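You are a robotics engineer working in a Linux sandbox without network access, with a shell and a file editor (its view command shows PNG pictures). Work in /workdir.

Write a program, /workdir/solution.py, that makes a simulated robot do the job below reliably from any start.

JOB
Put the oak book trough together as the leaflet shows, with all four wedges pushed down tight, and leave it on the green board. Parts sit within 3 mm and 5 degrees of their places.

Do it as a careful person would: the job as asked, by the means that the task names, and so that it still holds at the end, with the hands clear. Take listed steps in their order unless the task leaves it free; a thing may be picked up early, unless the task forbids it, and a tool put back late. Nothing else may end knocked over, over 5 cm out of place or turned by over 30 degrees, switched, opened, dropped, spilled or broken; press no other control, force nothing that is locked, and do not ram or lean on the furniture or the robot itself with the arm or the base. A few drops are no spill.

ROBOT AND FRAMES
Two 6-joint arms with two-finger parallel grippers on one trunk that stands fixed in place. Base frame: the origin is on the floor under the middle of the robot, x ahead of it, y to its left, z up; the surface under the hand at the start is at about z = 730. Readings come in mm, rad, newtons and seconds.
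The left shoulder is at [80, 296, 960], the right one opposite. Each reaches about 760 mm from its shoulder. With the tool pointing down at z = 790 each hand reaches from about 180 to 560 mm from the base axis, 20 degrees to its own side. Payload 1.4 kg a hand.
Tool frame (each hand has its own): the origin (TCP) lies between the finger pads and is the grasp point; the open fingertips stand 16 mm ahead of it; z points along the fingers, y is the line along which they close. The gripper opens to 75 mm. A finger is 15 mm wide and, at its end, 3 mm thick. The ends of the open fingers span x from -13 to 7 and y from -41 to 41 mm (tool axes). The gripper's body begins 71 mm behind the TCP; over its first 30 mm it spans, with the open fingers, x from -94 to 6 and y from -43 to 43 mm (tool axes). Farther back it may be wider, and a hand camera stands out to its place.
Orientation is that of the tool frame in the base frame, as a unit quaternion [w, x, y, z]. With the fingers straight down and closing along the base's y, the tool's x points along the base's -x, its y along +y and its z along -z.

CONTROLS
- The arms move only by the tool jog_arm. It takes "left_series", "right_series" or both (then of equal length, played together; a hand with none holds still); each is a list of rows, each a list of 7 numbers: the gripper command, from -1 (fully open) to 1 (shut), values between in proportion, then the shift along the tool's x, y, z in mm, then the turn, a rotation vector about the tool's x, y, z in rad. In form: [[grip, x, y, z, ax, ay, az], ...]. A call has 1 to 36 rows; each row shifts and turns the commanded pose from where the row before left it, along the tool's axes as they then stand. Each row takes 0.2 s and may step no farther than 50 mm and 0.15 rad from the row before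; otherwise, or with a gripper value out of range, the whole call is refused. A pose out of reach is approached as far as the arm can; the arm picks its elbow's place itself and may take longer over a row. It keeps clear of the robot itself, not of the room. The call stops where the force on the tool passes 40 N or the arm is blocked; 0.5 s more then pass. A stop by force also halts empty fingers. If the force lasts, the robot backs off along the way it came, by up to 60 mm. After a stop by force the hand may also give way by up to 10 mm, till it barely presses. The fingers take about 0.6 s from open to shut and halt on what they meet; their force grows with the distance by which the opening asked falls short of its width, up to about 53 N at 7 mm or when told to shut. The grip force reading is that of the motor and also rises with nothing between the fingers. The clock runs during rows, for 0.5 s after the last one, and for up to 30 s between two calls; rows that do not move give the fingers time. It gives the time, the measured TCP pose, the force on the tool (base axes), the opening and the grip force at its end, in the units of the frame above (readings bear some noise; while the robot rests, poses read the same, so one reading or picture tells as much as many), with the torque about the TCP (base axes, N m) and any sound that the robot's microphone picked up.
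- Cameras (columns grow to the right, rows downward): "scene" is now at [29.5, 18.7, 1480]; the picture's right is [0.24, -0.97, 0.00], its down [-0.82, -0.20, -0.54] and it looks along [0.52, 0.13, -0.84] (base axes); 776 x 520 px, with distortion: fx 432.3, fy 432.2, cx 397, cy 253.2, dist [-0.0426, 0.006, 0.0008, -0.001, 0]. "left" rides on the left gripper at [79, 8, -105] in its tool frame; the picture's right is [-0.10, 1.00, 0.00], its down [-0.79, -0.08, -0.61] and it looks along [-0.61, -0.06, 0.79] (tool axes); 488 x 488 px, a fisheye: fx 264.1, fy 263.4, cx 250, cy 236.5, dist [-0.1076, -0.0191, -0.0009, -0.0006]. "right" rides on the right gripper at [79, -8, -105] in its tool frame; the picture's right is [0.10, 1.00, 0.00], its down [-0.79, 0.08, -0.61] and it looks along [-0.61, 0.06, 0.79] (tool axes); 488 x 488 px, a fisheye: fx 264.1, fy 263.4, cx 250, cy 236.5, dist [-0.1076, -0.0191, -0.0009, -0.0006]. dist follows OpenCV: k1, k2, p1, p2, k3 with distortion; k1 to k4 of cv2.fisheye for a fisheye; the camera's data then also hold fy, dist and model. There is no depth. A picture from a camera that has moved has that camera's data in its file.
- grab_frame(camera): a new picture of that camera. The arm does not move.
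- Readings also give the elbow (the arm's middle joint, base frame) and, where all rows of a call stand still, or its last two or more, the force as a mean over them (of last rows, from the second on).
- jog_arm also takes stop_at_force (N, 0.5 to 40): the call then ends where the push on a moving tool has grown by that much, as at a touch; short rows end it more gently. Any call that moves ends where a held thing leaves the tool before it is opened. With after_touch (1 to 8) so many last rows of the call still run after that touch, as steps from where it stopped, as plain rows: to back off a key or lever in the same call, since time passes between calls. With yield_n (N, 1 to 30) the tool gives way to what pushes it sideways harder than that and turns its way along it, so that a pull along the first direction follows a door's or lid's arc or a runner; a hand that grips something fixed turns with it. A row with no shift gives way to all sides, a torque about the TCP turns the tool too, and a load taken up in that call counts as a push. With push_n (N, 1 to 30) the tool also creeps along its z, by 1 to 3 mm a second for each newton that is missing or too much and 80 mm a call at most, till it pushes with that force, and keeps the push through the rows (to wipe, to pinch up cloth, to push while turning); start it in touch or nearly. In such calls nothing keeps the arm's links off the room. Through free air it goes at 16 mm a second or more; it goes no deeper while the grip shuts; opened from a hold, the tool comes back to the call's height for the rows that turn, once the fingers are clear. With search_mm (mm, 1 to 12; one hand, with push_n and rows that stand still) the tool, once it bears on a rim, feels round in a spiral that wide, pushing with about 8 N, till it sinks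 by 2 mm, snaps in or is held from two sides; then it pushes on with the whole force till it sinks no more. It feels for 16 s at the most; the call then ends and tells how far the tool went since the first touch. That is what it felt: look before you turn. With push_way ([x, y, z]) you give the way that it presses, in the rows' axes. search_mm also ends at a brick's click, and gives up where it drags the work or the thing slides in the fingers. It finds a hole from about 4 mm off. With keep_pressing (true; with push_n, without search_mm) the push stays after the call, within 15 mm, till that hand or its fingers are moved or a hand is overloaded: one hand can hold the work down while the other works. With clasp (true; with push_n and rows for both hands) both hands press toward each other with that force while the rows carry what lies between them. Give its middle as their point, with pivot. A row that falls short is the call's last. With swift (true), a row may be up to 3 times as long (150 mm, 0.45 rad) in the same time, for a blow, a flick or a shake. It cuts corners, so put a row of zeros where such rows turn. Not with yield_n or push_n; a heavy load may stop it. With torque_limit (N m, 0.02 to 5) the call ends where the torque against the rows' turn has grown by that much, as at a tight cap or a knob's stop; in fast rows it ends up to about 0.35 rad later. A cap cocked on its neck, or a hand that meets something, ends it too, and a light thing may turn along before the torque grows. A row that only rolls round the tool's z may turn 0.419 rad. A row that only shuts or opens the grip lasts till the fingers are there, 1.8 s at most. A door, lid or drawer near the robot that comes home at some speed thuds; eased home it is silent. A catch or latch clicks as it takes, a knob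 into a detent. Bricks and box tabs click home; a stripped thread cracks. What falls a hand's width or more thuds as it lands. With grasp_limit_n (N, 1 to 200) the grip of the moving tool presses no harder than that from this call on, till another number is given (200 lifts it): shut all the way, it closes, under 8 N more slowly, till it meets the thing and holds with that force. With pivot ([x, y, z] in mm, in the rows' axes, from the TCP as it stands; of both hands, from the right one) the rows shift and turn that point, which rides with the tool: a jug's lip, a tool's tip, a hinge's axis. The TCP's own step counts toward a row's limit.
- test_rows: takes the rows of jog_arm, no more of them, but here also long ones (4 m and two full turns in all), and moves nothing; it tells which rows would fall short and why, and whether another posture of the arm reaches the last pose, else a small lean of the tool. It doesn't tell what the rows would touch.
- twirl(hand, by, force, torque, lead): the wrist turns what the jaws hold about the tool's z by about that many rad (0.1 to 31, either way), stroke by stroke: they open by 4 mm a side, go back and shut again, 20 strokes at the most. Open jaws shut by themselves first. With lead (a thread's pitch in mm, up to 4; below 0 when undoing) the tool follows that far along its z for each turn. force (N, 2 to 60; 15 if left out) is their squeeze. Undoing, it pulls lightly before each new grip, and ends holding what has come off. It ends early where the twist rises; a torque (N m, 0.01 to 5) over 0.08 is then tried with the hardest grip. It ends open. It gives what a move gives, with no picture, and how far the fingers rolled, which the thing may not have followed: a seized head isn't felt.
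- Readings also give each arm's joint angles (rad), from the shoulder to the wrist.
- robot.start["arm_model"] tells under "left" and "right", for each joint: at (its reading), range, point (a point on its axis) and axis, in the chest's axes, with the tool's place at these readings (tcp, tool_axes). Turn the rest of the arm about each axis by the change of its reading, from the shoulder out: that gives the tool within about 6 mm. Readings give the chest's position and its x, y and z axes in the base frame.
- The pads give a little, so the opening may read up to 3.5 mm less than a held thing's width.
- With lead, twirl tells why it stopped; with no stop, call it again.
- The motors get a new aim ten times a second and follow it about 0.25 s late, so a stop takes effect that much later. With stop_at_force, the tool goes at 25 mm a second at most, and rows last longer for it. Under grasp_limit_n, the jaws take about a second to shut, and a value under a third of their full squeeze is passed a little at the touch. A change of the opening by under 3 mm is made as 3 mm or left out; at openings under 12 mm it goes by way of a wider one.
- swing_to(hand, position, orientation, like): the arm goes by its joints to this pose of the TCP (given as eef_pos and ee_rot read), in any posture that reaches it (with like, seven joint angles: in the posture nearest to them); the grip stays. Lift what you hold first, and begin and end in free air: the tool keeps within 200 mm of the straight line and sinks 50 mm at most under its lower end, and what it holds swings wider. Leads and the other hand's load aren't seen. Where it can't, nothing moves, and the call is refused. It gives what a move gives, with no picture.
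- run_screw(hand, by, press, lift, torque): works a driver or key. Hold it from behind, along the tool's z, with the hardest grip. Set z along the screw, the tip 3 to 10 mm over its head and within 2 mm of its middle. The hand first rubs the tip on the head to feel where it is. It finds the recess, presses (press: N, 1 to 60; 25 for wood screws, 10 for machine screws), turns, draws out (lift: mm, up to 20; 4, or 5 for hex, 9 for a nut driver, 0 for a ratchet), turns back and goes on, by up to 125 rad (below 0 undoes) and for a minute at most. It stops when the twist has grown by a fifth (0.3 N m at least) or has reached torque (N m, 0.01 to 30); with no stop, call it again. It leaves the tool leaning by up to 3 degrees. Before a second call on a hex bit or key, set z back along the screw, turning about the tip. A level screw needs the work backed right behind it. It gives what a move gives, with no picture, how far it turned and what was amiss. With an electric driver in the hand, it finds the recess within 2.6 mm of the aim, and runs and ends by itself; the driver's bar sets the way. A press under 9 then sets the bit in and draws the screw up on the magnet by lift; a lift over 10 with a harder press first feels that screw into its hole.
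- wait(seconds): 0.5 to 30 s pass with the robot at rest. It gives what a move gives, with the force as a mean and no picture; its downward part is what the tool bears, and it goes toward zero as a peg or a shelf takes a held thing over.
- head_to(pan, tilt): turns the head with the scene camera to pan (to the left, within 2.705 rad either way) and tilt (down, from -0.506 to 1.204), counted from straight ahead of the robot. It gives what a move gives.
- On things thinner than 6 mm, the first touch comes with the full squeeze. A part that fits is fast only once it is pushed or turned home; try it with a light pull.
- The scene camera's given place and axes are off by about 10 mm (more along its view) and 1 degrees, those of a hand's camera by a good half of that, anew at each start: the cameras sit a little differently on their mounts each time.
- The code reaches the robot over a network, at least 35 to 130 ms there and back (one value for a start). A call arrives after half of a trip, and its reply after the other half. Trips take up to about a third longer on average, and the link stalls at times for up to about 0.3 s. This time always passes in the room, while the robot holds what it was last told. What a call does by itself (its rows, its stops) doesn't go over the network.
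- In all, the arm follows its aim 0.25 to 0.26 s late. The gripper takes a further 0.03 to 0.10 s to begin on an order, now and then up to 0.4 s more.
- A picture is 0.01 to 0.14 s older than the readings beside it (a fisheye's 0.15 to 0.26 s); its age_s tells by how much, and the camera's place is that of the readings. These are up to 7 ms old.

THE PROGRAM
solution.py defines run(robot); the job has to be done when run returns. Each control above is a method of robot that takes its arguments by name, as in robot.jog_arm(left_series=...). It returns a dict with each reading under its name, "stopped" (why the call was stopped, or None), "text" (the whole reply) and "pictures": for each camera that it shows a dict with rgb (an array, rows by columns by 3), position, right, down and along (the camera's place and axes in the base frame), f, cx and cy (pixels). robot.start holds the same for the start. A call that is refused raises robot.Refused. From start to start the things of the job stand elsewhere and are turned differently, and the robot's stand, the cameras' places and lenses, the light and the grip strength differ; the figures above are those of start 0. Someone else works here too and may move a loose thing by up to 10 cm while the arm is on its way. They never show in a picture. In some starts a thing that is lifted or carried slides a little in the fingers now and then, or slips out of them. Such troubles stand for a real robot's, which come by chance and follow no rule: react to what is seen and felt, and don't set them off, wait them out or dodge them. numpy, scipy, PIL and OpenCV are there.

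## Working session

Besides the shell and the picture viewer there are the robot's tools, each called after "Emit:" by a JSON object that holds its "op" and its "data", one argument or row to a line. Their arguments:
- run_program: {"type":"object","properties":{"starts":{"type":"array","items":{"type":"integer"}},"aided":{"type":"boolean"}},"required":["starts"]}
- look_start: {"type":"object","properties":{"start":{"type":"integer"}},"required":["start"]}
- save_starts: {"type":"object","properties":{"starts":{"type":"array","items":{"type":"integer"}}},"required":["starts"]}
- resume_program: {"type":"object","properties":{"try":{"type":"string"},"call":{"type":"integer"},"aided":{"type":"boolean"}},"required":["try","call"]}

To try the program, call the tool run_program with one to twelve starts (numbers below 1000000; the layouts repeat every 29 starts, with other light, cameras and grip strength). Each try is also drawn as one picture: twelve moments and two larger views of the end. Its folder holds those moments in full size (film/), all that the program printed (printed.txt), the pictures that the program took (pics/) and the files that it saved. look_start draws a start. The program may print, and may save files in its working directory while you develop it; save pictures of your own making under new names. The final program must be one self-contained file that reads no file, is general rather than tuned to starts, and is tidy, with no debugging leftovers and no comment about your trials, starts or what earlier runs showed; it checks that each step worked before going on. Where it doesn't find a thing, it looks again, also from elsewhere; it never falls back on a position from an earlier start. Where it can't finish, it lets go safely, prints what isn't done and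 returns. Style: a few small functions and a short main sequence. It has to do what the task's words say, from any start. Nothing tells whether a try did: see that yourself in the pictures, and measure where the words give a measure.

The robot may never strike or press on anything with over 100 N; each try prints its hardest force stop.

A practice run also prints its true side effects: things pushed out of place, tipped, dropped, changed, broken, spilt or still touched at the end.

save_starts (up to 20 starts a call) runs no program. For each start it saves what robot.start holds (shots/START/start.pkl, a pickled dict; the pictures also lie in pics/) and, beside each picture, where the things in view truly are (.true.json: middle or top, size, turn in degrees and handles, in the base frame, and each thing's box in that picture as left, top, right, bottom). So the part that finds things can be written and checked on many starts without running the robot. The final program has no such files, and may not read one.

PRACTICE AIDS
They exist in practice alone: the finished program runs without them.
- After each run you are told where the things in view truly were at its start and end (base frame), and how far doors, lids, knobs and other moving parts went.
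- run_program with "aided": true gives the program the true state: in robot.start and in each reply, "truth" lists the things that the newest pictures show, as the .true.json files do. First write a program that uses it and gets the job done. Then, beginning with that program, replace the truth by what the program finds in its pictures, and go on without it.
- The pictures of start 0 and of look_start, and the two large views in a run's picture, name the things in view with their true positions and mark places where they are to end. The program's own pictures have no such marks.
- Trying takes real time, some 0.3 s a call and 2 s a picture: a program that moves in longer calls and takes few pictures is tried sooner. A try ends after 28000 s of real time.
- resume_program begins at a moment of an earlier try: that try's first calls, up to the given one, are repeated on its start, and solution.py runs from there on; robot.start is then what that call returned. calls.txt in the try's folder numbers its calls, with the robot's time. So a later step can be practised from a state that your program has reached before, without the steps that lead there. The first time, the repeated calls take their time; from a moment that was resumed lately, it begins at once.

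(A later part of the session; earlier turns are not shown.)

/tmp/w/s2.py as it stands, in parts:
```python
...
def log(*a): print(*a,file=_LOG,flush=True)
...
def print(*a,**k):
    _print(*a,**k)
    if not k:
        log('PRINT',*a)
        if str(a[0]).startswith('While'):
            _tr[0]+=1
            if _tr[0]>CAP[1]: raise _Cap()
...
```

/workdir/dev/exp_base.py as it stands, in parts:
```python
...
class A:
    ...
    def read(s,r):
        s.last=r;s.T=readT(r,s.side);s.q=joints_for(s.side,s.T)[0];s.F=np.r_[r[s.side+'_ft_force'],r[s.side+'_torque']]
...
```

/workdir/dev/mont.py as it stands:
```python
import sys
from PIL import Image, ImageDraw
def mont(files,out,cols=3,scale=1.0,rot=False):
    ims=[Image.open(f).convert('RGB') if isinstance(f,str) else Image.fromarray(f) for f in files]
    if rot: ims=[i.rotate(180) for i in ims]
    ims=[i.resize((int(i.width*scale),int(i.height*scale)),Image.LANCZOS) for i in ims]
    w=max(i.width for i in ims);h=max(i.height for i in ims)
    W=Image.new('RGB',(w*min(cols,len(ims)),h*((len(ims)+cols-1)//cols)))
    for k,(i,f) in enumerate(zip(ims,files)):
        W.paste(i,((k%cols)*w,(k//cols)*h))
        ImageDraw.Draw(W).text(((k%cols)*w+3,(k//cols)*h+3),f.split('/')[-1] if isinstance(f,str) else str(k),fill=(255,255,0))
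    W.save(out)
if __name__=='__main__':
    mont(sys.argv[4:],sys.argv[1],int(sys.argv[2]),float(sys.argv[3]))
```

Emit:
{"op": "run_program", "data": {
  "starts": [97,98,99,100,101,102,103,104,105,106,107,108],
  "aided": true
}}

```text
start 97: the program ran to its end; ended at 752 s after 597 calls; force stops 0; side effects: none; picture: runs/037_start97/film.png
truly, at the start (base frame, mm): green board top [437.0, 39.0, 740.0], turned -89.0 degrees; trough shelf middle [472.0, 39.0, 749.0], turned -89.0 degrees; trough rail middle [332.0, 38.0, 762.0], turned -89.0 degrees; trough end middle [464.0, 284.0, 808.0], turned -89.0 degrees; dark wedge middle [381.0, -297.0, 777.0], turned -89.0 degrees; dark wedge middle [421.0, -296.0, 777.0], turned -89.0 degrees; trough end middle [470.0, -206.0, 808.0], turned -89.0 degrees; dark wedge middle [461.0, -296.0, 777.0], turned -89.0 degrees; dark wedge middle [501.0, -295.0, 777.0], turned -89.0 degrees; book trough parts board middle [437.0, 39.0, 735.0], turned -89.0 degrees; turned knob middle [575.0, -662.0, 923.0], turned -90.0 degrees; split spindle middle [564.0, -585.0, 812.0], turned -90.0 degrees; spindle middle [575.0, -710.0, 826.0], turned -90.0 degrees; split spindle middle [616.0, -585.0, 812.0], turned 10.0 degrees; wedge block middle [441.0, -296.0, 755.0], turned -89.0 degrees; spindle block middle [590.0, -585.0, 741.0], turned -90.0 degrees
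truly, at the end (base frame, mm): green board top [437.0, 39.0, 740.0], turned -89.0 degrees; trough shelf middle [353.0, 20.0, 779.0], turned -90.0 degrees; trough rail middle [418.0, 20.0, 845.0], turned -90.0 degrees; trough end middle [375.0, 139.0, 808.0], turned -90.0 degrees; dark wedge middle [354.0, 155.0, 777.0], turned -90.0 degrees; dark wedge middle [419.0, 155.0, 842.0], turned -90.0 degrees; trough end middle [373.0, -99.0, 808.0], turned -90.0 degrees; dark wedge middle [483.0, -41.0, 747.0], turned 91.0 degrees; dark wedge middle [469.0, -269.0, 777.0], turned -98.0 degrees; wedge block middle [410.0, -261.0, 755.0], turned -98.0 degrees; split spindle middle [564.0, -585.0, 812.0], turned -90.0 degrees; turned knob middle [575.0, -662.0, 923.0], turned -90.0 degrees; split spindle middle [616.0, -585.0, 812.0], turned 10.0 degrees; spindle block middle [590.0, -585.0, 741.0], turned -90.0 degrees; spindle middle [575.0, -710.0, 826.0], turned -90.0 degrees
While wedging the shelf on the right: the wedge has slid in the right hand
While wedging the shelf on the right: the left hand cannot get at the wedge
While wedging the shelf on the right: the left hand cannot get at the wedge
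While wedging the shelf on the right: the left hand cannot get at the wedge
While wedging the shelf on the right: the left hand cannot get at the wedge
While wedging the shelf on the right: the left hand cannot get at the wedge
cap

start 98: the program ran to its end; ended at 931 s after 763 calls; force stops 0; side effects: none; picture: runs/037_start98/film.png
truly, at the start (base frame, mm): green board top [530.0, 100.0, 740.0], turned -90.0 degrees; trough shelf middle [565.0, 100.0, 749.0], turned -90.0 degrees; trough rail middle [425.0, 100.0, 762.0], turned -90.0 degrees; trough end middle [560.0, 345.0, 808.0], turned -90.0 degrees; dark wedge middle [470.0, -235.0, 777.0], turned -90.0 degrees; dark wedge middle [510.0, -235.0, 777.0], turned -90.0 degrees; trough end middle [560.0, -145.0, 808.0], turned -90.0 degrees; dark wedge middle [550.0, -235.0, 777.0], turned -90.0 degrees; dark wedge middle [590.0, -235.0, 777.0], turned -90.0 degrees; book trough parts board middle [530.0, 100.0, 735.0], turned -90.0 degrees; wedge block middle [530.0, -235.0, 755.0], turned -90.0 degrees; turned knob middle [675.0, -562.0, 923.0], turned -90.0 degrees; split spindle middle [664.0, -485.0, 812.0], turned -90.0 degrees
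truly, at the end (base frame, mm): green board top [530.0, 100.0, 740.0], turned -90.0 degrees; trough shelf middle [409.0, 46.0, 779.0], turned -92.0 degrees; trough rail middle [475.0, 44.0, 845.0], turned -92.0 degrees; trough end middle [434.0, 164.0, 808.0], turned -92.0 degrees; dark wedge middle [413.0, 180.0, 774.0], turned -92.0 degrees; dark wedge middle [480.0, 178.0, 840.0], turned -92.0 degrees; trough end middle [427.0, -74.0, 808.0], turned -92.0 degrees; dark wedge middle [405.0, -89.0, 776.0], turned -92.0 degrees; dark wedge middle [470.0, -91.0, 841.0], turned -92.0 degrees; wedge block middle [524.0, -236.0, 755.0], turned -90.0 degrees; turned knob middle [675.0, -562.0, 923.0], turned -90.0 degrees; split spindle middle [664.0, -485.0, 812.0], turned -90.0 degrees
The trough is together and wedged.

start 99: the program ran to its end; ended at 905 s after 694 calls; force stops 0; side effects: none; picture: runs/037_start99/film.png
truly, at the start (base frame, mm): green board top [442.0, -38.0, 740.0], turned -91.0 degrees; trough shelf middle [477.0, -38.0, 749.0], turned -91.0 degrees; trough rail middle [337.0, -36.0, 762.0], turned -91.0 degrees; trough end middle [476.0, 207.0, 808.0], turned -91.0 degrees; dark wedge middle [377.0, -372.0, 777.0], turned -91.0 degrees; dark wedge middle [417.0, -373.0, 777.0], turned -91.0 degrees; trough end middle [468.0, -283.0, 808.0], turned -91.0 degrees; dark wedge middle [457.0, -373.0, 777.0], turned -91.0 degrees; dark wedge middle [497.0, -374.0, 777.0], turned -91.0 degrees; book trough parts board middle [442.0, -38.0, 735.0], turned -91.0 degrees; wedge block middle [437.0, -373.0, 755.0], turned -91.0 degrees
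truly, at the end (base frame, mm): green board top [442.0, -38.0, 740.0], turned -91.0 degrees; trough shelf middle [381.0, 31.0, 779.0], turned -92.0 degrees; trough rail middle [447.0, 28.0, 845.0], turned -92.0 degrees; trough end middle [408.0, 149.0, 808.0], turned -93.0 degrees; dark wedge middle [387.0, 165.0, 774.0], turned -93.0 degrees; dark wedge middle [453.0, 162.0, 840.0], turned -93.0 degrees; trough end middle [398.0, -89.0, 808.0], turned -92.0 degrees; dark wedge middle [375.0, -103.0, 776.0], turned -92.0 degrees; dark wedge middle [441.0, -106.0, 842.0], turned -93.0 degrees; wedge block middle [436.0, -372.0, 755.0], turned -91.0 degrees; split spindle middle [564.0, -585.0, 812.0], turned -90.0 degrees; turned knob middle [575.0, -662.0, 923.0], turned -90.0 degrees; split spindle middle [616.0, -585.0, 812.0], turned 10.0 degrees; spindle block middle [590.0, -585.0, 741.0], turned -90.0 degrees; spindle middle [575.0, -710.0, 826.0], turned -90.0 degrees
The trough is together and wedged.

start 100: the program ran to its end; ended at 725 s after 577 calls; force stops 0; side effects: none; picture: runs/037_start100/film.png
truly, at the start (base frame, mm): green board top [433.0, 46.0, 740.0], turned -90.0 degrees; trough shelf middle [468.0, 46.0, 749.0], turned -90.0 degrees; trough rail middle [328.0, 45.0, 762.0], turned -90.0 degrees; trough end middle [462.0, 291.0, 808.0], turned -90.0 degrees; dark wedge middle [376.0, -290.0, 777.0], turned -90.0 degrees; dark wedge middle [416.0, -290.0, 777.0], turned -90.0 degrees; trough end middle [465.0, -199.0, 808.0], turned -90.0 degrees; dark wedge middle [456.0, -289.0, 777.0], turned -90.0 degrees; dark wedge middle [496.0, -289.0, 777.0], turned -90.0 degrees; book trough parts board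 middle [433.0, 46.0, 735.0], turned -90.0 degrees; turned knob middle [575.0, -562.0, 923.0], turned -90.0 degrees; split spindle middle [564.0, -485.0, 812.0], turned -90.0 degrees; spindle middle [575.0, -610.0, 826.0], turned -90.0 degrees; top rail middle [575.0, -680.0, 896.0], turned -90.0 degrees; spindle middle [575.0, -657.0, 826.0], turned -90.0 degrees; spindle middle [575.0, -704.0, 826.0], turned -90.0 degrees
truly, at the end (base frame, mm): green board top [433.0, 45.0, 740.0], turned -90.0 degrees; trough shelf middle [369.0, 94.0, 779.0], turned -81.0 degrees; trough rail middle [434.0, 105.0, 845.0], turned -81.0 degrees; trough end middle [371.0, 215.0, 808.0], turned -81.0 degrees; dark wedge middle [348.0, 227.0, 776.0], turned -81.0 degrees; dark wedge middle [413.0, 237.0, 842.0], turned -81.0 degrees; trough end middle [408.0, -20.0, 808.0], turned -81.0 degrees; dark wedge middle [362.0, -134.0, 747.0], turned -42.0 degrees; dark wedge middle [463.0, -263.0, 777.0], turned -97.0 degrees; turned knob middle [575.0, -562.0, 923.0], turned -90.0 degrees; wedge block middle [403.0, -255.0, 755.0], turned -97.0 degrees; split spindle middle [564.0, -485.0, 812.0], turned -90.0 degrees; spindle middle [575.0, -610.0, 826.0], turned -90.0 degrees; split spindle middle [616.0, -485.0, 812.0], turned 10.0 degrees; top rail middle [575.0, -680.0, 896.0], turned -90.0 degrees; spindle middle [575.0, -657.0, 826.0], turned -90.0 degrees
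While wedging the shelf on the right: the wedge has slid in the right hand
While wedging the shelf on the right: the left hand cannot get at the wedge
While wedging the shelf on the right: the left hand cannot get at the wedge
While wedging the shelf on the right: the left hand cannot get at the wedge
While wedging the shelf on the right: the left hand cannot get at the wedge
While wedging the shelf on the right: the left hand cannot get at the wedge
cap

start 101: the program ran to its end; ended at 966 s after 767 calls; force stops 0; side effects: none; picture: runs/037_start101/film.png
truly, at the start (base frame, mm): green board top [436.0, 106.0, 740.0], turned -89.0 degrees; trough shelf middle [471.0, 107.0, 749.0], turned -89.0 degrees; trough rail middle [331.0, 104.0, 762.0], turned -89.0 degrees; trough end middle [460.0, 352.0, 808.0], turned -89.0 degrees; dark wedge middle [384.0, -230.0, 777.0], turned -89.0 degrees; dark wedge middle [424.0, -229.0, 777.0], turned -89.0 degrees; trough end middle [472.0, -138.0, 808.0], turned -89.0 degrees; dark wedge middle [464.0, -228.0, 777.0], turned -89.0 degrees; dark wedge middle [504.0, -227.0, 777.0], turned -89.0 degrees; book trough parts board middle [436.0, 106.0, 735.0], turned -89.0 degrees; turned knob middle [575.0, -612.0, 923.0], turned -90.0 degrees; split spindle middle [564.0, -535.0, 812.0], turned -90.0 degrees; wedge block middle [444.0, -229.0, 755.0], turned -89.0 degrees; split spindle middle [616.0, -535.0, 812.0], turned 10.0 degrees; spindle middle [575.0, -660.0, 826.0], turned -90.0 degrees; spindle block middle [590.0, -535.0, 741.0], turned -90.0 degrees
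truly, at the end (base frame, mm): green board top [436.0, 106.0, 740.0], turned -89.0 degrees; trough shelf middle [332.0, 44.0, 779.0], turned -90.0 degrees; trough rail middle [398.0, 45.0, 845.0], turned -90.0 degrees; trough end middle [352.0, 163.0, 808.0], turned -90.0 degrees; dark wedge middle [331.0, 179.0, 774.0], turned -90.0 degrees; dark wedge middle [397.0, 179.0, 840.0], turned -90.0 degrees; trough end middle [354.0, -75.0, 808.0], turned -90.0 degrees; dark wedge middle [333.0, -90.0, 775.0], turned -90.0 degrees; dark wedge middle [398.0, -90.0, 841.0], turned -90.0 degrees; turned knob middle [575.0, -612.0, 923.0], turned -90.0 degrees; split spindle middle [564.0, -535.0, 812.0], turned -90.0 degrees; wedge block middle [439.0, -232.0, 755.0], turned -97.0 degrees; split spindle middle [616.0, -535.0, 812.0], turned 10.0 degrees; spindle middle [575.0, -660.0, 826.0], turned -90.0 degrees; spindle block middle [590.0, -535.0, 741.0], turned -90.0 degrees; top rail middle [575.0, -730.0, 896.0], turned -90.0 degrees
While putting the shelf on: the arm was stopped: stopped in row 6 (right hand): the held thing left the tool; the commanded pose is now the measured one
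While putting the end on: the end has slid in the left hand
The trough is together and wedged.

start 102: the program ran to its end; ended at 910 s after 694 calls; force stops 0; side effects: none; picture: runs/037_start102/film.png
truly, at the start (base frame, mm): green board top [382.0, 92.0, 740.0], turned -89.0 degrees; trough shelf middle [417.0, 93.0, 749.0], turned -89.0 degrees; trough rail middle [277.0, 90.0, 762.0], turned -89.0 degrees; trough end middle [406.0, 338.0, 808.0], turned -89.0 degrees; dark wedge middle [329.0, -244.0, 777.0], turned -89.0 degrees; dark wedge middle [369.0, -243.0, 777.0], turned -89.0 degrees; trough end middle [417.0, -152.0, 808.0], turned -89.0 degrees; dark wedge middle [409.0, -242.0, 777.0], turned -89.0 degrees; dark wedge middle [449.0, -241.0, 777.0], turned -89.0 degrees; book trough parts board middle [382.0, 92.0, 735.0], turned -89.0 degrees; wedge block middle [389.0, -243.0, 755.0], turned -89.0 degrees; book trough leaflet middle [696.0, 169.0, 863.0], turned -95.0 degrees
truly, at the end (base frame, mm): trough shelf middle [349.0, 92.0, 779.0], turned -79.0 degrees; trough rail middle [414.0, 104.0, 845.0], turned -79.0 degrees; trough end middle [347.0, 212.0, 808.0], turned -79.0 degrees; dark wedge middle [324.0, 224.0, 775.0], turned -79.0 degrees; dark wedge middle [388.0, 236.0, 840.0], turned -79.0 degrees; trough end middle [393.0, -21.0, 808.0], turned -79.0 degrees; dark wedge middle [375.0, -40.0, 776.0], turned -79.0 degrees; dark wedge middle [439.0, -28.0, 841.0], turned -79.0 degrees; turned knob middle [525.0, -562.0, 923.0], turned -90.0 degrees; split spindle middle [514.0, -485.0, 812.0], turned -90.0 degrees; wedge block middle [390.0, -249.0, 755.0], turned -96.0 degrees; split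 spindle middle [566.0, -485.0, 812.0], turned 10.0 degrees; spindle middle [525.0, -610.0, 826.0], turned -90.0 degrees; top rail middle [525.0, -680.0, 896.0], turned -90.0 degrees; spindle block middle [540.0, -485.0, 741.0], turned -90.0 degrees; spindle middle [525.0, -657.0, 826.0], turned -90.0 degrees
While putting the end on: the end has slid in the right hand
While putting the end on: the end has slid in the right hand
The trough is together and wedged.

start 103: the program ran to its end; ended at 887 s after 668 calls; force stops 0; side effects: none; picture: runs/037_start103/film.png
truly, at the start (base frame, mm): green board top [483.0, 5.0, 740.0], turned -89.0 degrees; trough shelf middle [518.0, 6.0, 749.0], turned -89.0 degrees; trough rail middle [378.0, 2.0, 762.0], turned -89.0 degrees; trough end middle [508.0, 250.0, 808.0], turned -89.0 degrees; dark wedge middle [431.0, -331.0, 777.0], turned -89.0 degrees; dark wedge middle [471.0, -331.0, 777.0], turned -89.0 degrees; trough end middle [519.0, -240.0, 808.0], turned -89.0 degrees; dark wedge middle [511.0, -330.0, 777.0], turned -89.0 degrees; dark wedge middle [551.0, -329.0, 777.0], turned -89.0 degrees; book trough parts board middle [483.0, 5.0, 735.0], turned -89.0 degrees; wedge block middle [491.0, -330.0, 755.0], turned -89.0 degrees; split spindle middle [614.0, -585.0, 812.0], turned -90.0 degrees; turned knob middle [625.0, -662.0, 923.0], turned -90.0 degrees
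truly, at the end (base frame, mm): green board top [483.0, 5.0, 740.0], turned -89.0 degrees; trough shelf middle [364.0, 59.0, 779.0], turned -90.0 degrees; trough rail middle [430.0, 59.0, 845.0], turned -90.0 degrees; trough end middle [385.0, 178.0, 808.0], turned -90.0 degrees; dark wedge middle [363.0, 193.0, 774.0], turned -90.0 degrees; dark wedge middle [429.0, 193.0, 840.0], turned -90.0 degrees; trough end middle [386.0, -60.0, 808.0], turned -90.0 degrees; dark wedge middle [365.0, -76.0, 776.0], turned -90.0 degrees; dark wedge middle [431.0, -76.0, 841.0], turned -90.0 degrees; wedge block middle [484.0, -329.0, 755.0], turned -89.0 degrees; split spindle middle [614.0, -585.0, 812.0], turned -90.0 degrees; turned knob middle [625.0, -662.0, 923.0], turned -90.0 degrees
While wedging the rail on the left: the wedge has moved
The trough is together and wedged.

start 104: the program ran to its end; ended at 1049 s after 842 calls; force stops 1, the hardest at 40 N; side effects: none; picture: runs/037_start104/film.png
truly, at the start (base frame, mm): green board top [527.0, 101.0, 740.0], turned -89.0 degrees; trough shelf middle [562.0, 102.0, 749.0], turned -89.0 degrees; trough rail middle [422.0, 100.0, 762.0], turned -89.0 degrees; trough end middle [554.0, 347.0, 808.0], turned -89.0 degrees; dark wedge middle [471.0, -234.0, 777.0], turned -89.0 degrees; dark wedge middle [511.0, -234.0, 777.0], turned -89.0 degrees; trough end middle [560.0, -143.0, 808.0], turned -89.0 degrees; dark wedge middle [551.0, -233.0, 777.0], turned -89.0 degrees; dark wedge middle [591.0, -233.0, 777.0], turned -89.0 degrees; book trough parts board middle [527.0, 101.0, 735.0], turned -89.0 degrees; turned knob middle [675.0, -612.0, 923.0], turned -90.0 degrees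; split spindle middle [664.0, -535.0, 812.0], turned -90.0 degrees; spindle middle [675.0, -660.0, 826.0], turned -90.0 degrees; wedge block middle [531.0, -234.0, 755.0], turned -89.0 degrees; top rail middle [675.0, -730.0, 896.0], turned -90.0 degrees; split spindle middle [716.0, -535.0, 812.0], turned 10.0 degrees
truly, at the end (base frame, mm): green board top [527.0, 101.0, 740.0], turned -89.0 degrees; trough shelf middle [409.0, 63.0, 779.0], turned -89.0 degrees; trough rail middle [475.0, 64.0, 845.0], turned -89.0 degrees; trough end middle [428.0, 183.0, 808.0], turned -89.0 degrees; dark wedge middle [406.0, 198.0, 774.0], turned -89.0 degrees; dark wedge middle [472.0, 199.0, 840.0], turned -89.0 degrees; trough end middle [432.0, -55.0, 808.0], turned -89.0 degrees; dark wedge middle [411.0, -71.0, 776.0], turned -89.0 degrees; dark wedge middle [477.0, -70.0, 842.0], turned -89.0 degrees; wedge block middle [526.0, -236.0, 755.0], turned -89.0 degrees; turned knob middle [675.0, -612.0, 923.0], turned -90.0 degrees; split spindle middle [664.0, -535.0, 812.0], turned -90.0 degrees
While putting the shelf on: the arm was stopped: stopped in row 1 (right hand): the held thing left the tool; the commanded pose is now the measured one
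While putting the shelf on: the arm was stopped: stopped in row 4 (right hand): the force on the tool passed its limit at 40 N (the readings are from after the stop); the commanded pose is now the measured one
The trough is together and wedged.

start 105: the program ran to its end; ended at 843 s after 688 calls; force stops 0; side effects: none; picture: runs/037_start105/film.png
truly, at the start (base frame, mm): green board top [475.0, 84.0, 740.0], turned -89.0 degrees; trough shelf middle [510.0, 85.0, 749.0], turned -89.0 degrees; trough rail middle [370.0, 82.0, 762.0], turned -89.0 degrees; trough end middle [500.0, 330.0, 808.0], turned -89.0 degrees; dark wedge middle [421.0, -252.0, 777.0], turned -89.0 degrees; dark wedge middle [461.0, -251.0, 777.0], turned -89.0 degrees; trough end middle [509.0, -160.0, 808.0], turned -89.0 degrees; dark wedge middle [501.0, -250.0, 777.0], turned -89.0 degrees; dark wedge middle [541.0, -249.0, 777.0], turned -89.0 degrees; turned knob middle [625.0, -612.0, 923.0], turned -90.0 degrees; split spindle middle [614.0, -535.0, 812.0], turned -90.0 degrees; book trough parts board middle [475.0, 84.0, 735.0], turned -89.0 degrees; spindle middle [625.0, -660.0, 826.0], turned -90.0 degrees; top rail middle [625.0, -730.0, 896.0], turned -90.0 degrees; split spindle middle [666.0, -535.0, 812.0], turned 10.0 degrees; spindle middle [625.0, -707.0, 826.0], turned -90.0 degrees
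truly, at the end (base frame, mm): green board top [475.0, 84.0, 740.0], turned -89.0 degrees; trough shelf middle [399.0, 49.0, 779.0], turned -92.0 degrees; trough rail middle [465.0, 47.0, 845.0], turned -92.0 degrees; trough end middle [424.0, 167.0, 808.0], turned -92.0 degrees; dark wedge middle [403.0, 183.0, 774.0], turned -92.0 degrees; dark wedge middle [469.0, 181.0, 840.0], turned -92.0 degrees; trough end middle [417.0, -71.0, 808.0], turned -92.0 degrees; dark wedge middle [396.0, -86.0, 776.0], turned -92.0 degrees; dark wedge middle [461.0, -87.0, 841.0], turned -92.0 degrees; wedge block middle [464.0, -257.0, 755.0], turned -97.0 degrees; split spindle middle [614.0, -535.0, 812.0], turned -90.0 degrees; turned knob middle [625.0, -612.0, 923.0], turned -90.0 degrees; split spindle middle [666.0, -535.0, 812.0], turned 10.0 degrees
The trough is together and wedged.

start 106: the program ran to its end; ended at 1047 s after 825 calls; force stops 0; side effects: none; picture: runs/037_start106/film.png
truly, at the start (base frame, mm): green board top [440.0, 127.0, 740.0], turned -89.0 degrees; trough shelf middle [475.0, 127.0, 749.0], turned -89.0 degrees; trough rail middle [335.0, 125.0, 762.0], turned -89.0 degrees; trough end middle [467.0, 372.0, 808.0], turned -89.0 degrees; dark wedge middle [383.0, -209.0, 777.0], turned -89.0 degrees; dark wedge middle [423.0, -209.0, 777.0], turned -89.0 degrees; trough end middle [472.0, -118.0, 808.0], turned -89.0 degrees; dark wedge middle [463.0, -208.0, 777.0], turned -89.0 degrees; dark wedge middle [503.0, -208.0, 777.0], turned -89.0 degrees; turned knob middle [575.0, -562.0, 923.0], turned -90.0 degrees; split spindle middle [564.0, -485.0, 812.0], turned -90.0 degrees; spindle middle [575.0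, -610.0, 826.0], turned -90.0 degrees; top rail middle [575.0, -680.0, 896.0], turned -90.0 degrees; split spindle middle [616.0, -485.0, 812.0], turned 10.0 degrees; spindle middle [575.0, -657.0, 826.0], turned -90.0 degrees; book trough parts board middle [440.0, 127.0, 735.0], turned -89.0 degrees
truly, at the end (base frame, mm): green board top [440.0, 126.0, 740.0], turned -89.0 degrees; trough shelf middle [383.0, 65.0, 779.0], turned -88.0 degrees; trough rail middle [449.0, 67.0, 845.0], turned -88.0 degrees; trough end middle [401.0, 184.0, 808.0], turned -88.0 degrees; dark wedge middle [379.0, 199.0, 774.0], turned -88.0 degrees; dark wedge middle [445.0, 201.0, 840.0], turned -88.0 degrees; trough end middle [408.0, -54.0, 808.0], turned -88.0 degrees; dark wedge middle [387.0, -70.0, 776.0], turned -88.0 degrees; dark wedge middle [453.0, -68.0, 841.0], turned -88.0 degrees; turned knob middle [575.0, -562.0, 923.0], turned -90.0 degrees; split spindle middle [564.0, -485.0, 812.0], turned -90.0 degrees; wedge block middle [445.0, -210.0, 755.0], turned -90.0 degrees; spindle middle [575.0, -610.0, 826.0], turned -90.0 degrees; split spindle middle [616.0, -485.0, 812.0], turned 10.0 degrees; top rail middle [575.0, -680.0, 896.0], turned -90.0 degrees; spindle middle [575.0, -657.0, 826.0], turned -90.0 degrees
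The trough is together and wedged.

start 107: the program ran to its end; ended at 22 s after 16 calls; force stops 0; side effects: none; picture: runs/037_start107/film.png
truly, at the start (base frame, mm): green board top [393.0, 1.0, 740.0], turned -90.0 degrees; trough shelf middle [428.0, 1.0, 749.0], turned -90.0 degrees; trough rail middle [288.0, 0.0, 762.0], turned -90.0 degrees; trough end middle [421.0, 246.0, 808.0], turned -90.0 degrees; dark wedge middle [336.0, -335.0, 777.0], turned -90.0 degrees; dark wedge middle [376.0, -334.0, 777.0], turned -90.0 degrees; trough end middle [425.0, -244.0, 808.0], turned -90.0 degrees; dark wedge middle [416.0, -334.0, 777.0], turned -90.0 degrees; dark wedge middle [456.0, -334.0, 777.0], turned -90.0 degrees; turned knob middle [525.0, -612.0, 923.0], turned -90.0 degrees; split spindle middle [514.0, -535.0, 812.0], turned -90.0 degrees; spindle middle [525.0, -660.0, 826.0], turned -90.0 degrees; book trough parts board middle [393.0, 1.0, 735.0], turned -90.0 degrees; top rail middle [525.0, -730.0, 896.0], turned -90.0 degrees; spindle middle [525.0, -707.0, 826.0], turned -90.0 degrees; split spindle middle [566.0, -535.0, 812.0], turned 10.0 degrees
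truly, at the end (base frame, mm): green board top [393.0, 1.0, 740.0], turned -90.0 degrees; trough shelf middle [428.0, 1.0, 749.0], turned -90.0 degrees; trough rail middle [288.0, 0.0, 762.0], turned -90.0 degrees; trough end middle [421.0, 246.0, 808.0], turned -90.0 degrees; dark wedge middle [336.0, -335.0, 777.0], turned -90.0 degrees; dark wedge middle [376.0, -334.0, 777.0], turned -90.0 degrees; trough end middle [425.0, -244.0, 808.0], turned -90.0 degrees; dark wedge middle [416.0, -334.0, 777.0], turned -90.0 degrees; dark wedge middle [456.0, -334.0, 777.0], turned -90.0 degrees; wedge block middle [396.0, -334.0, 755.0], turned -90.0 degrees; turned knob middle [525.0, -612.0, 923.0], turned -90.0 degrees; split spindle middle [514.0, -535.0, 812.0], turned -90.0 degrees; split spindle middle [566.0, -535.0, 812.0], turned 10.0 degrees; spindle middle [525.0, -660.0, 826.0], turned -90.0 degrees; spindle block middle [540.0, -535.0, 741.0], turned -90.0 degrees; top rail middle [525.0, -730.0, 896.0], turned -90.0 degrees
Stopped: the green board was not found
Not done: putting the shelf on; wedging the shelf on the left; putting the rail on; wedging the rail on the left; putting the end on; wedging the shelf on the right; wedging the rail on the right

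start 108: the program ran to its end; ended at 874 s after 690 calls; force stops 0; side effects: none; picture: runs/037_start108/film.png
truly, at the start (base frame, mm): green board top [481.0, 29.0, 740.0], turned -90.0 degrees; trough shelf middle [516.0, 29.0, 749.0], turned -90.0 degrees; trough rail middle [376.0, 30.0, 762.0], turned -90.0 degrees; trough end middle [512.0, 274.0, 808.0], turned -90.0 degrees; dark wedge middle [418.0, -305.0, 777.0], turned -90.0 degrees; dark wedge middle [458.0, -306.0, 777.0], turned -90.0 degrees; trough end middle [509.0, -216.0, 808.0], turned -90.0 degrees; dark wedge middle [498.0, -306.0, 777.0], turned -90.0 degrees; dark wedge middle [538.0, -306.0, 777.0], turned -90.0 degrees; book trough parts board middle [481.0, 29.0, 735.0], turned -90.0 degrees; turned knob middle [625.0, -662.0, 923.0], turned -90.0 degrees; split spindle middle [614.0, -585.0, 812.0], turned -90.0 degrees; wedge block middle [478.0, -306.0, 755.0], turned -90.0 degrees; spindle middle [625.0, -710.0, 826.0], turned -90.0 degrees; split spindle middle [666.0, -585.0, 812.0], turned 10.0 degrees; top rail middle [625.0, -780.0, 896.0], turned -90.0 degrees
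truly, at the end (base frame, mm): green board top [481.0, 29.0, 740.0], turned -90.0 degrees; trough shelf middle [369.0, 88.0, 779.0], turned -82.0 degrees; trough rail middle [434.0, 97.0, 845.0], turned -82.0 degrees; trough end middle [373.0, 209.0, 808.0], turned -82.0 degrees; dark wedge middle [350.0, 221.0, 774.0], turned -82.0 degrees; dark wedge middle [415.0, 230.0, 840.0], turned -82.0 degrees; trough end middle [406.0, -27.0, 808.0], turned -82.0 degrees; dark wedge middle [387.0, -45.0, 776.0], turned -82.0 degrees; dark wedge middle [452.0, -36.0, 841.0], turned -82.0 degrees; wedge block middle [477.0, -305.0, 755.0], turned -90.0 degrees; split spindle middle [614.0, -585.0, 812.0], turned -90.0 degrees; turned knob middle [625.0, -662.0, 923.0], turned -90.0 degrees; split spindle middle [666.0, -585.0, 812.0], turned 10.0 degrees
The trough is together and wedged.
```

```bash
cd /workdir; for n in 97 100; do echo "== $n"; grep -B14 -A12 -m1 "PRINT" runs/037_start$n/log.txt | cut -c1-190; done; ls runs/037_start107 runs/037_start107/pics; cat runs/037_start107/calls.txt | cut -c1-100
```

```text
== 97
       tilt 0.0 s L0.3 [-2.5  0.4] R-0.2 r L0.0 [-2.2  0.4] R0.9 ws+1 3.4 wr+1 -2.0
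feed wedge [ 0. -0.] (0, 0, 0) 
  look 133 t=669 (0.6s) 0.87 r[-0.5  1.  -0.5  0.1  0.  -0.2] s1.00/59 r0.91/54 e0.86/191 w0.62/63
       tilt -0.1 s L0.3 [-2.4  0.3] R-0.5 r L-0.1 [-2.3  0.1] R0.4 ws+1 3.4 wr+1 -2.0
    misfit -3 [-5.81 -3.76  3.44  0.01  0.93 -0.07]
    aim -3 3.0 3s [ 0.6  0.1  2.1  0.3 -0.3  0.3]
    aim -3 0.5 5s [ 0.1 -0.4  1.6  0.2 -0.1  0. ]
  look 134 t=677 (0.6s) 0.86 r[-0.5  0.2  0.1 -0.1 -0.1  0.1] s0.98/63 r0.82/57 e0.91/199 w0.44/63
       tilt -0.1 s L0.3 [-2.3  0.1] R-0.4 r L-0.1 [-2.4 -0.1] R0.3 ws+1 3.4 wr+1 -2.0
    misfit -3 [-0.14 -0.07  1.73  0.06 -0.18  0.04]
    aim 3.5 0.6 6s [ 0.1 -0.2 -0.2 -0.4 -0.4  1.3]
    push 2.0 moved [-0.34 -0.85 -3.02] 
  look 135 t=689 (0.6s) 0.86 r[ 0.4 -0.3 -0.1  0.  -0.1  0. ] s1.00/66 r0.84/51 e0.93/204 w0.28/54
       tilt -0.1 s L0.3 [-2.3  0.1] R-0.3 r L-0.1 [-2.6 -0.1] R0.6 ws+1 3.4 wr+1 -2.0
PRINT While wedging the shelf on the right: the wedge has slid in the right hand
recover False
park left hand
set_aside right hand
  choose set_aside [ 492.09  -14.28  744.8    -0.15  123.61 -130.71] 0.38 (1.2s)
  look 136 t=710 (0.2s) 0.93 r[-1.7  2.3 -0.2 -0.5  0.3  0. ] r1.00/92 e0.98/109 e0.50/24 b0.33/15 w0.94/63
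  look 137 t=714 (0.2s) 0.93 r[-0.5  0.8  0.5  0.2 -0.1  0.1] r1.00/83 e0.97/110 e0.74/23 b0.18/17 w0.94/63
release right hand
  look 138 t=718 (0.8s) 0.76 r[ 0.5 -0.4 -0.9 -0.1  0.3  0.2] r0.87/135 e0.84/132 e0.39/18 b0.60/60 w0.82/65 w0.00/19
       tilt 0.0 s L0.5 [-3.1  0.4] R0.2 r L0.2 [-3.1  0.1] R0.3 ws+1 3.4 wr+1 -2.0
park right hand
find_again
search wedge
== 100
    aim -3 0.5 4s [ 0.1  0.2 -0.1  0.3 -1.4 -0.3]
  look 133 t=663 (0.9s) 0.83 r[-0.1 -0.5  0.1  0.1  0.   0. ] s1.00/63 r0.87/62 e0.88/207 e0.82/45 w0.56/75
       tilt -0.5 s L0.0 [ 1.9 -1.5] R-0.4 r L-1.0 [ 1.8 -1.8] R0.7 ws+1 3.8 wr+1 3.4
    misfit -3 [ 0.15 -0.17  0.1   0.4  -1.44 -0.26]
    aim 3.5 0.6 6s [-0.4 -0.7  0.4 -0.7 -1.4  0.2]
    push 2.0 moved [  0.88 -11.18  -8.4 ] 
  look 134 t=676 (0.2s) 0.88 r[-0.2 -0.   0.1 -0.1 -0.   0. ] s1.00/55 r0.84/56 e0.90/207 e0.83/36 w0.71/63
       tilt -0.5 s L-0.0 [ 2.1 -2. ] R-0.2 r L-0.9 [ 2.1 -2.1] R0.9 ws+1 3.8 wr+1 3.4
    misfit 0 [  0.58 -12.14 -10.43  -3.19  -1.74  -0.05]
    aim -6 3.0 4s [-0.8  0.5  0.5 -0.1 -1.  -0.7]
  FED wedge False
feed wedge [-1.12 -0.  ] (0, 0, 0) 
  look 135 t=679 (0.9s) 0.82 r[-0.6  0.8 -0.1  0.2 -0.   0.2] s1.00/66 r0.84/64 e0.89/206 e0.84/49 w0.37/75
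       tilt -0.6 s L-0.1 [ 2.3 -2.1] R-0.7 r L-1.0 [ 2.2 -2.4] R0.3 ws+1 3.8 wr+1 3.4
PRINT While wedging the shelf on the right: the wedge has slid in the right hand
recover False
park left hand
set_aside right hand
  choose set_aside [ 413.15 -169.06  744.8   -81.81  -34.34   36.32] 0.26 (1.2s)
  look 136 t=693 (0.7s) 0.89 r[ 1.8  0.4  2.2 -0.5  0.8  0.1] s0.99/88 e0.95/103 b1.00/164 w0.43/75 w1.00/11
  look 137 t=698 (0.6s) 0.88 r[-0.  -0.1  0.9 -0.1  0.   0.2] s0.96/90 e0.91/118 b1.00/155 w0.41/75 w1.00/14
release right hand
  look 138 t=703 (0.4s) 0.93 r[ 1.3  1.3 -1.2  0.7 -0.1 -0.3] s0.99/125 e0.88/139 b0.98/106 w0.63/57 w1.00/22
       tilt -0.6 s L0.0 [ 2.3 -2.1] R-0.4 r L-0.9 [ 2.3 -2.3] R1.0 ws+1 3.8 wr+1 3.4
park right hand
  choose travel  0.84 (2.4s)
find_again
runs/037_start107:
calls.txt
film
film.png
joints.txt
log.txt
pics
printed.txt
s000.pkl
solution.py
truth.txt

runs/037_start107/pics:
000_left.json
000_left.png
000_right.json
000_right.png
000_scene.json
000_scene.png
006_scene.json
006_scene.png
008_scene.json
008_scene.png
009_scene.json
009_scene.png
011_scene.json
011_scene.png
012_scene.json
012_scene.png
014_scene.json
014_scene.png
015_scene.json
015_scene.png
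1 1.2 s jog_arm
2 6.7 s jog_arm
3 8.2 s jog_arm
4 11.0 s jog_arm
5 11.1 s grab_frame
6 13.2 s head_to
7 13.3 s grab_frame
8 13.4 s grab_frame
9 15.5 s head_to
10 15.6 s grab_frame
11 15.7 s grab_frame
12 18.1 s head_to
13 18.2 s grab_frame
14 18.3 s grab_frame
15 20.4 s jog_arm
16 21.7 s jog_arm
```

```bash
cd /workdir; python3 dev/mont.py /tmp/a.png 2 1 runs/037_start107/pics/006_scene.png runs/037_start107/pics/009_scene.png runs/037_start107/pics/000_left.png runs/037_start107/pics/000_right.png; python3 dev/mont.py /tmp/b.png 3 0.6 runs/037_start97/v13{1,2,3,5}_right.jpg runs/037_start100/v13{3,5}_right.jpg
```

```text
(no output)
```

View /tmp/a.png

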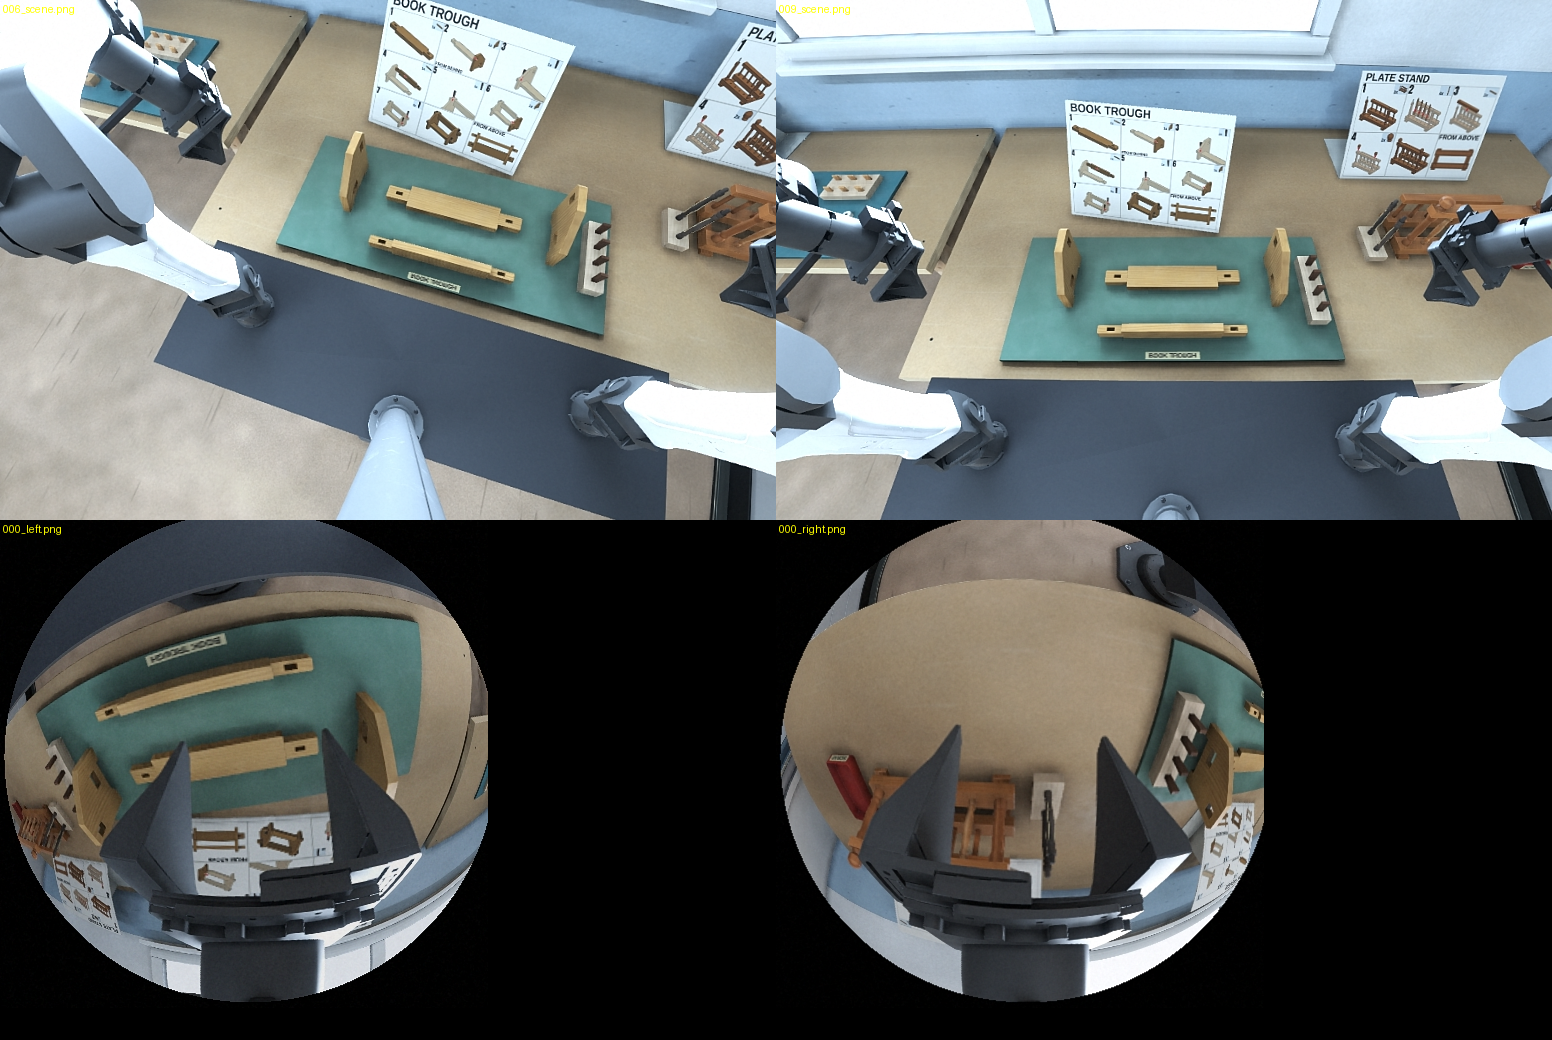

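View /tmp/b.png

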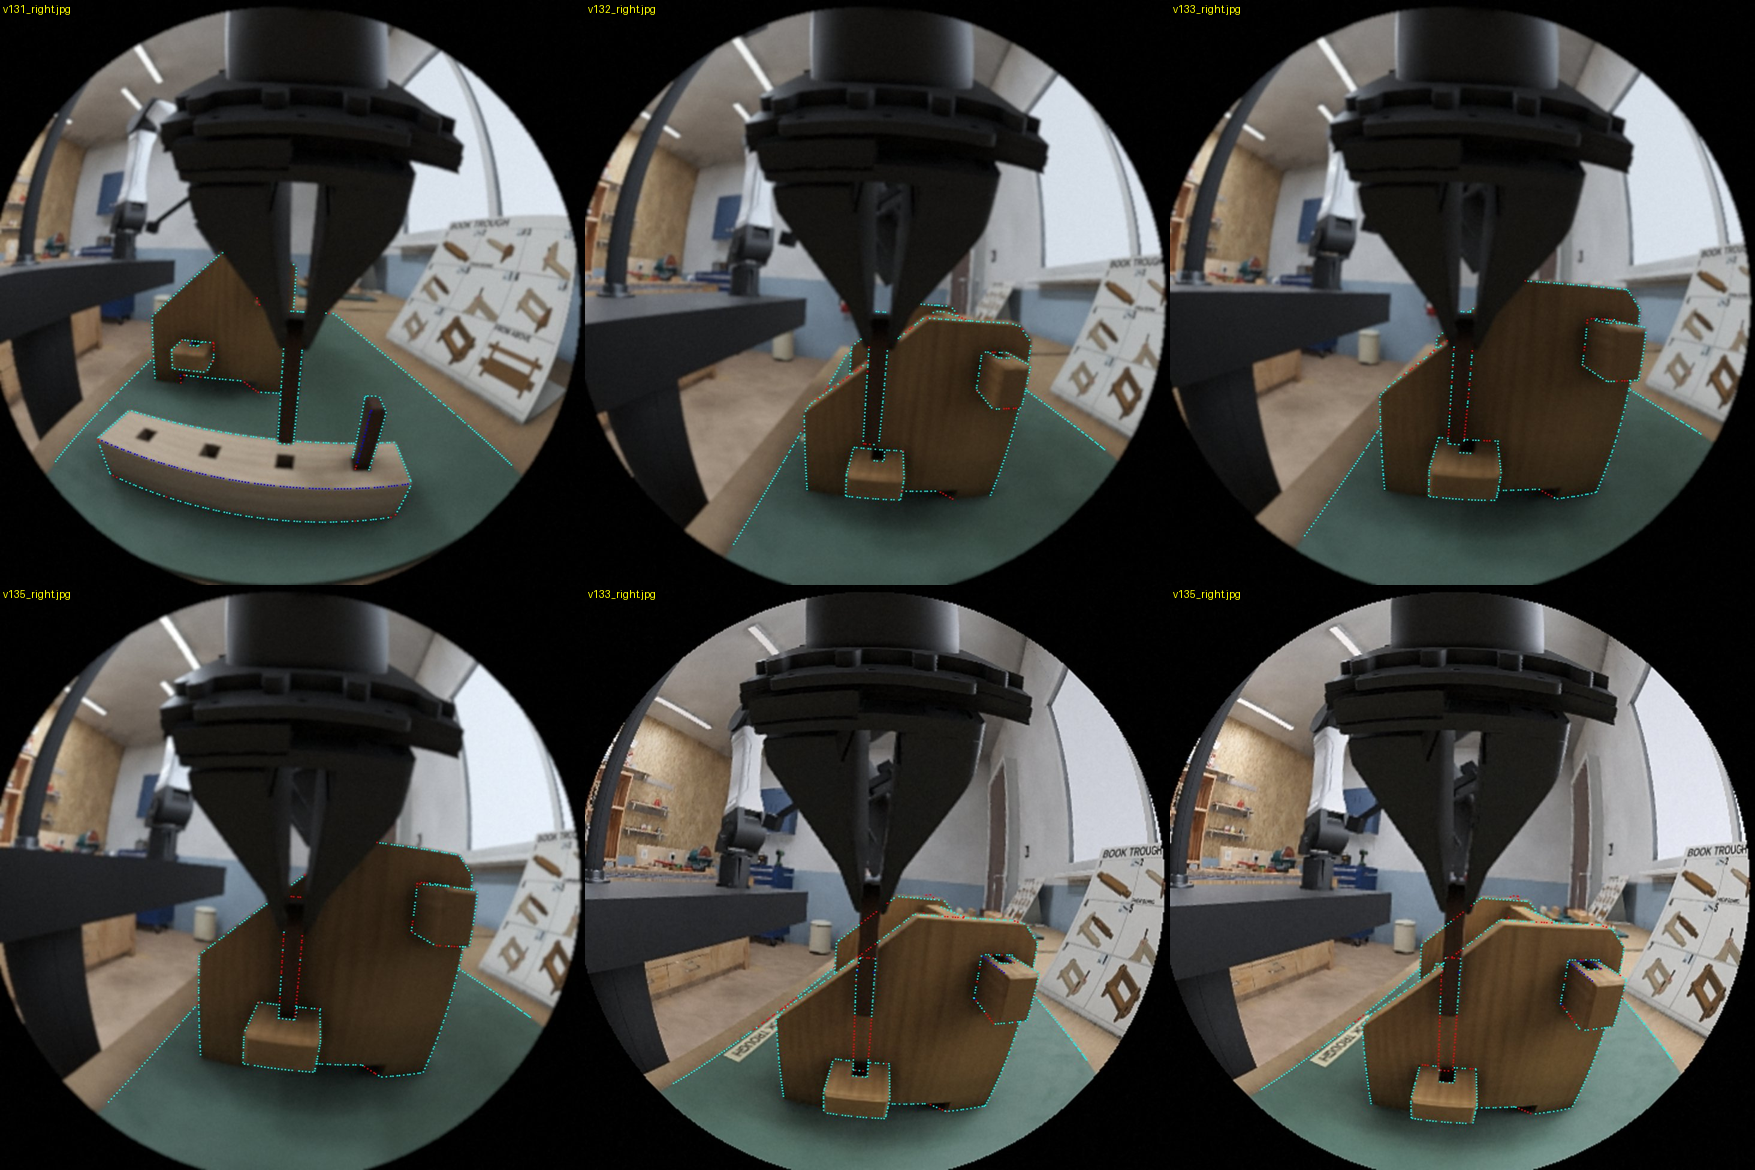

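```bash
cd /workdir; grep -A32 "^fasten right hand shelf" runs/037_start100/log.txt | grep -v tilt | cut -c1-170 | head -30; cat > /tmp/g3.py <<'EOF'
exec(open('/workdir/dev/lib.py').read())
import os
out=[]
for f in sorted(glob.glob('/workdir/runs/03[0-7]*/pics/00[4-7]_scene.png')):
    im=cv2.imread(f)[:,:,::-1].astype(np.float32); L=np.log(cv2.GaussianBlur(im,(0,0),1.5)+6); r,g,b=np.moveaxis(L,-1,0)
    m=(g-r>0.07); v=(2*g-r-b)
    h=np.histogram(v[m],np.arange(-0.3,1.01,0.1))[0]//1000
    print(f.split('/')[3],h)
EOF
python3 /tmp/g3.py | awk 'NR%2==1' | tail -36; python3 /tmp/g3.py | grep start107
```

```text
fasten right hand shelf
supply_wedge right hand shelf
draw_wedge
take right hand wedge
  choose come_near  1.00 (0.0s)
  look 124 t=618 (0.2s) 0.93 r[-1.2  3.3 -0.7  0.7 -1.3  0.4] s0.94/18 r0.85/13 e0.89/84 b0.91/145 w0.97/36 w0.97/37
  look 125 t=622 (0.2s) 0.95 r[ 0.5 -0.1 -0.1  0.1  0.4 -0.4] s0.60/15 e0.91/74 b0.98/186 w0.96/48 w0.93/46
  look 126 t=626 (0.2s) 0.95 r[ 0.5 -1.   0.1 -0.1  0.  -0.2] r0.73/11 e0.90/73 b0.96/212 w0.94/53 w0.94/52
lift right hand 40
  look 127 t=630 (0.3s) 0.97 r[-0.2  0.3  0.3  0.1 -0.   0.3] s1.00/21 e0.90/97 e0.93/15 b0.98/196 w0.98/54 w0.93/44
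start_wedge right hand shelf
  choose make_way  1.00 (0.0s)
  look 128 t=635 (0.2s) 0.92 r[ 1.7  0.9  0.6 -0.4 -0.2 -0.2] s1.00/55 r0.93/43 e0.91/190 e1.00/24 w1.00/51
feed wedge [ 0. -0.] (0, 0, 0) 
  look 129 t=637 (0.2s) 0.96 r[ 0.4 -0.3 -0.4 -0.  -0.1 -0.4] s1.00/64 r0.92/52 e0.95/210 w0.98/48
    misfit -3 [ 2.82 -4.31  9.18  0.18 -0.49 -0.13]
    aim -3 3.0 1s [0.7 0.9 0.3 0.1 0.1 0.3]
    aim -3 0.5 2s [-0.   0.3  0.2 -0.1  0.7 -0.3]
  look 130 t=640 (0.6s) 0.92 r[-0.7  0.1 -0.3 -0.  -0.1 -0. ] s1.00/67 r0.89/55 e0.96/208 w0.60/48
    misfit -3 [-0.28  0.76 -0.25 -0.17  0.62 -0.23]
    aim 3.5 0.6 6s [ 1.4  1.5  3.7  0.   0.4 -0.2]
    push 2.0 moved [ 6.38  0.24 -0.02] 
  look 131 t=652 (0.6s) 0.92 r[ 0.4  0.2  0.3 -0.   0.1  0.2] s1.00/63 r0.85/55 e0.94/220 w0.76/42
    misfit 0 [  8.96  -1.87 -35.38  -0.04  -1.25   0.54]
    aim -6 3.0 4s [-2.6 -0.6 -2.9  0.8 -0.7 -0.9]
  FED wedge False
feed wedge [ 0. -0.] (0, 0, 0) 
  look 132 t=656 (0.9s) 0.83 r[ 0.8 -0.8  0.2  0.  -0.  -0. ] s1.00/57 r0.85/60 e0.86/208 e0.84/43 w0.53/75
--
fasten right hand shelf
030_start40 [ 0  0 12 11  0  7 22  0  0  0  0  0  0]
030_start42 [ 0  0  2 23  0  5 17  0  0  0  0  0  0]
030_start44 [ 0  0  0 31  0  3 23  0  0  0  0  0  0]
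030_start46 [ 0  0  0 22  0 16 19  0  0  0  0  0  0]
030_start48 [ 0  0  1 27  0 11 17  0  0  0  0  0  0]
030_start50 [ 0  0  0 25  0  1 23  3  0  0  0  0  0]
031_start52 [ 0  0 46 36  1  9 19  0  0  0  0  0  0]
032_start52 [ 0  0 46 36  1  9 19  0  0  0  0  0  0]
032_start56 [ 0  0  0 20  0  4 33  0  0  0  0  0  0]
033_start58 [  0   0   0 105   0   2  28   4   0   0   0   0   0]
033_start64 [ 0  0  3 17  0  9 30  0  0  0  0  0  0]
033_start69 [ 0  0  0  0  0  1 31  0  0  0  0  0  0]
033_start75 [ 0  0 10 29  1 18 17  0  0  0  0  0  0]
033_start78 [ 0  0  0 39  0 21 25  0  0  0  0  0  0]
033_start81 [ 0  0 75 31  1 22 13  0  0  0  0  0  0]
034_start85 [ 0  0  0  6  0  2 41  0  0  0  0  0  0]
034_start87 [ 0  0  0 99  3  1 10 15  0  0  0  0  0]
034_start89 [ 0  0  0 12  0  1 24 11  0  0  0  0  0]
034_start91 [ 0  0 40 53  0  4 27  1  0  0  0  0  0]
034_start93 [ 0  0  0 26  0 20 11  0  0  0  0  0  0]
034_start95 [ 0  0  1 32  0 16  9  0  0  0  0  0  0]
037_start100 [ 0  0  0 48  0  8 27  1  0  0  0  0  0]
037_start102 [ 0  0 27 27  1 14 15  0  0  0  0  0  0]
037_start104 [ 0  0 48 54  1 14 15  1  0  0  0  0  0]
037_start106 [ 0  0  0 15  0  1 24  1  0  0  0  0  0]
037_start108 [ 0  0 48 40  0  4 38  0  0  0  0  0  0]
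037_start98 [ 0  0 14 81  1  3 26  3  0  0  0  0  0]
037_start107 [  0   0  34 115   1   3  23   3   0   0   0   0   0]
```

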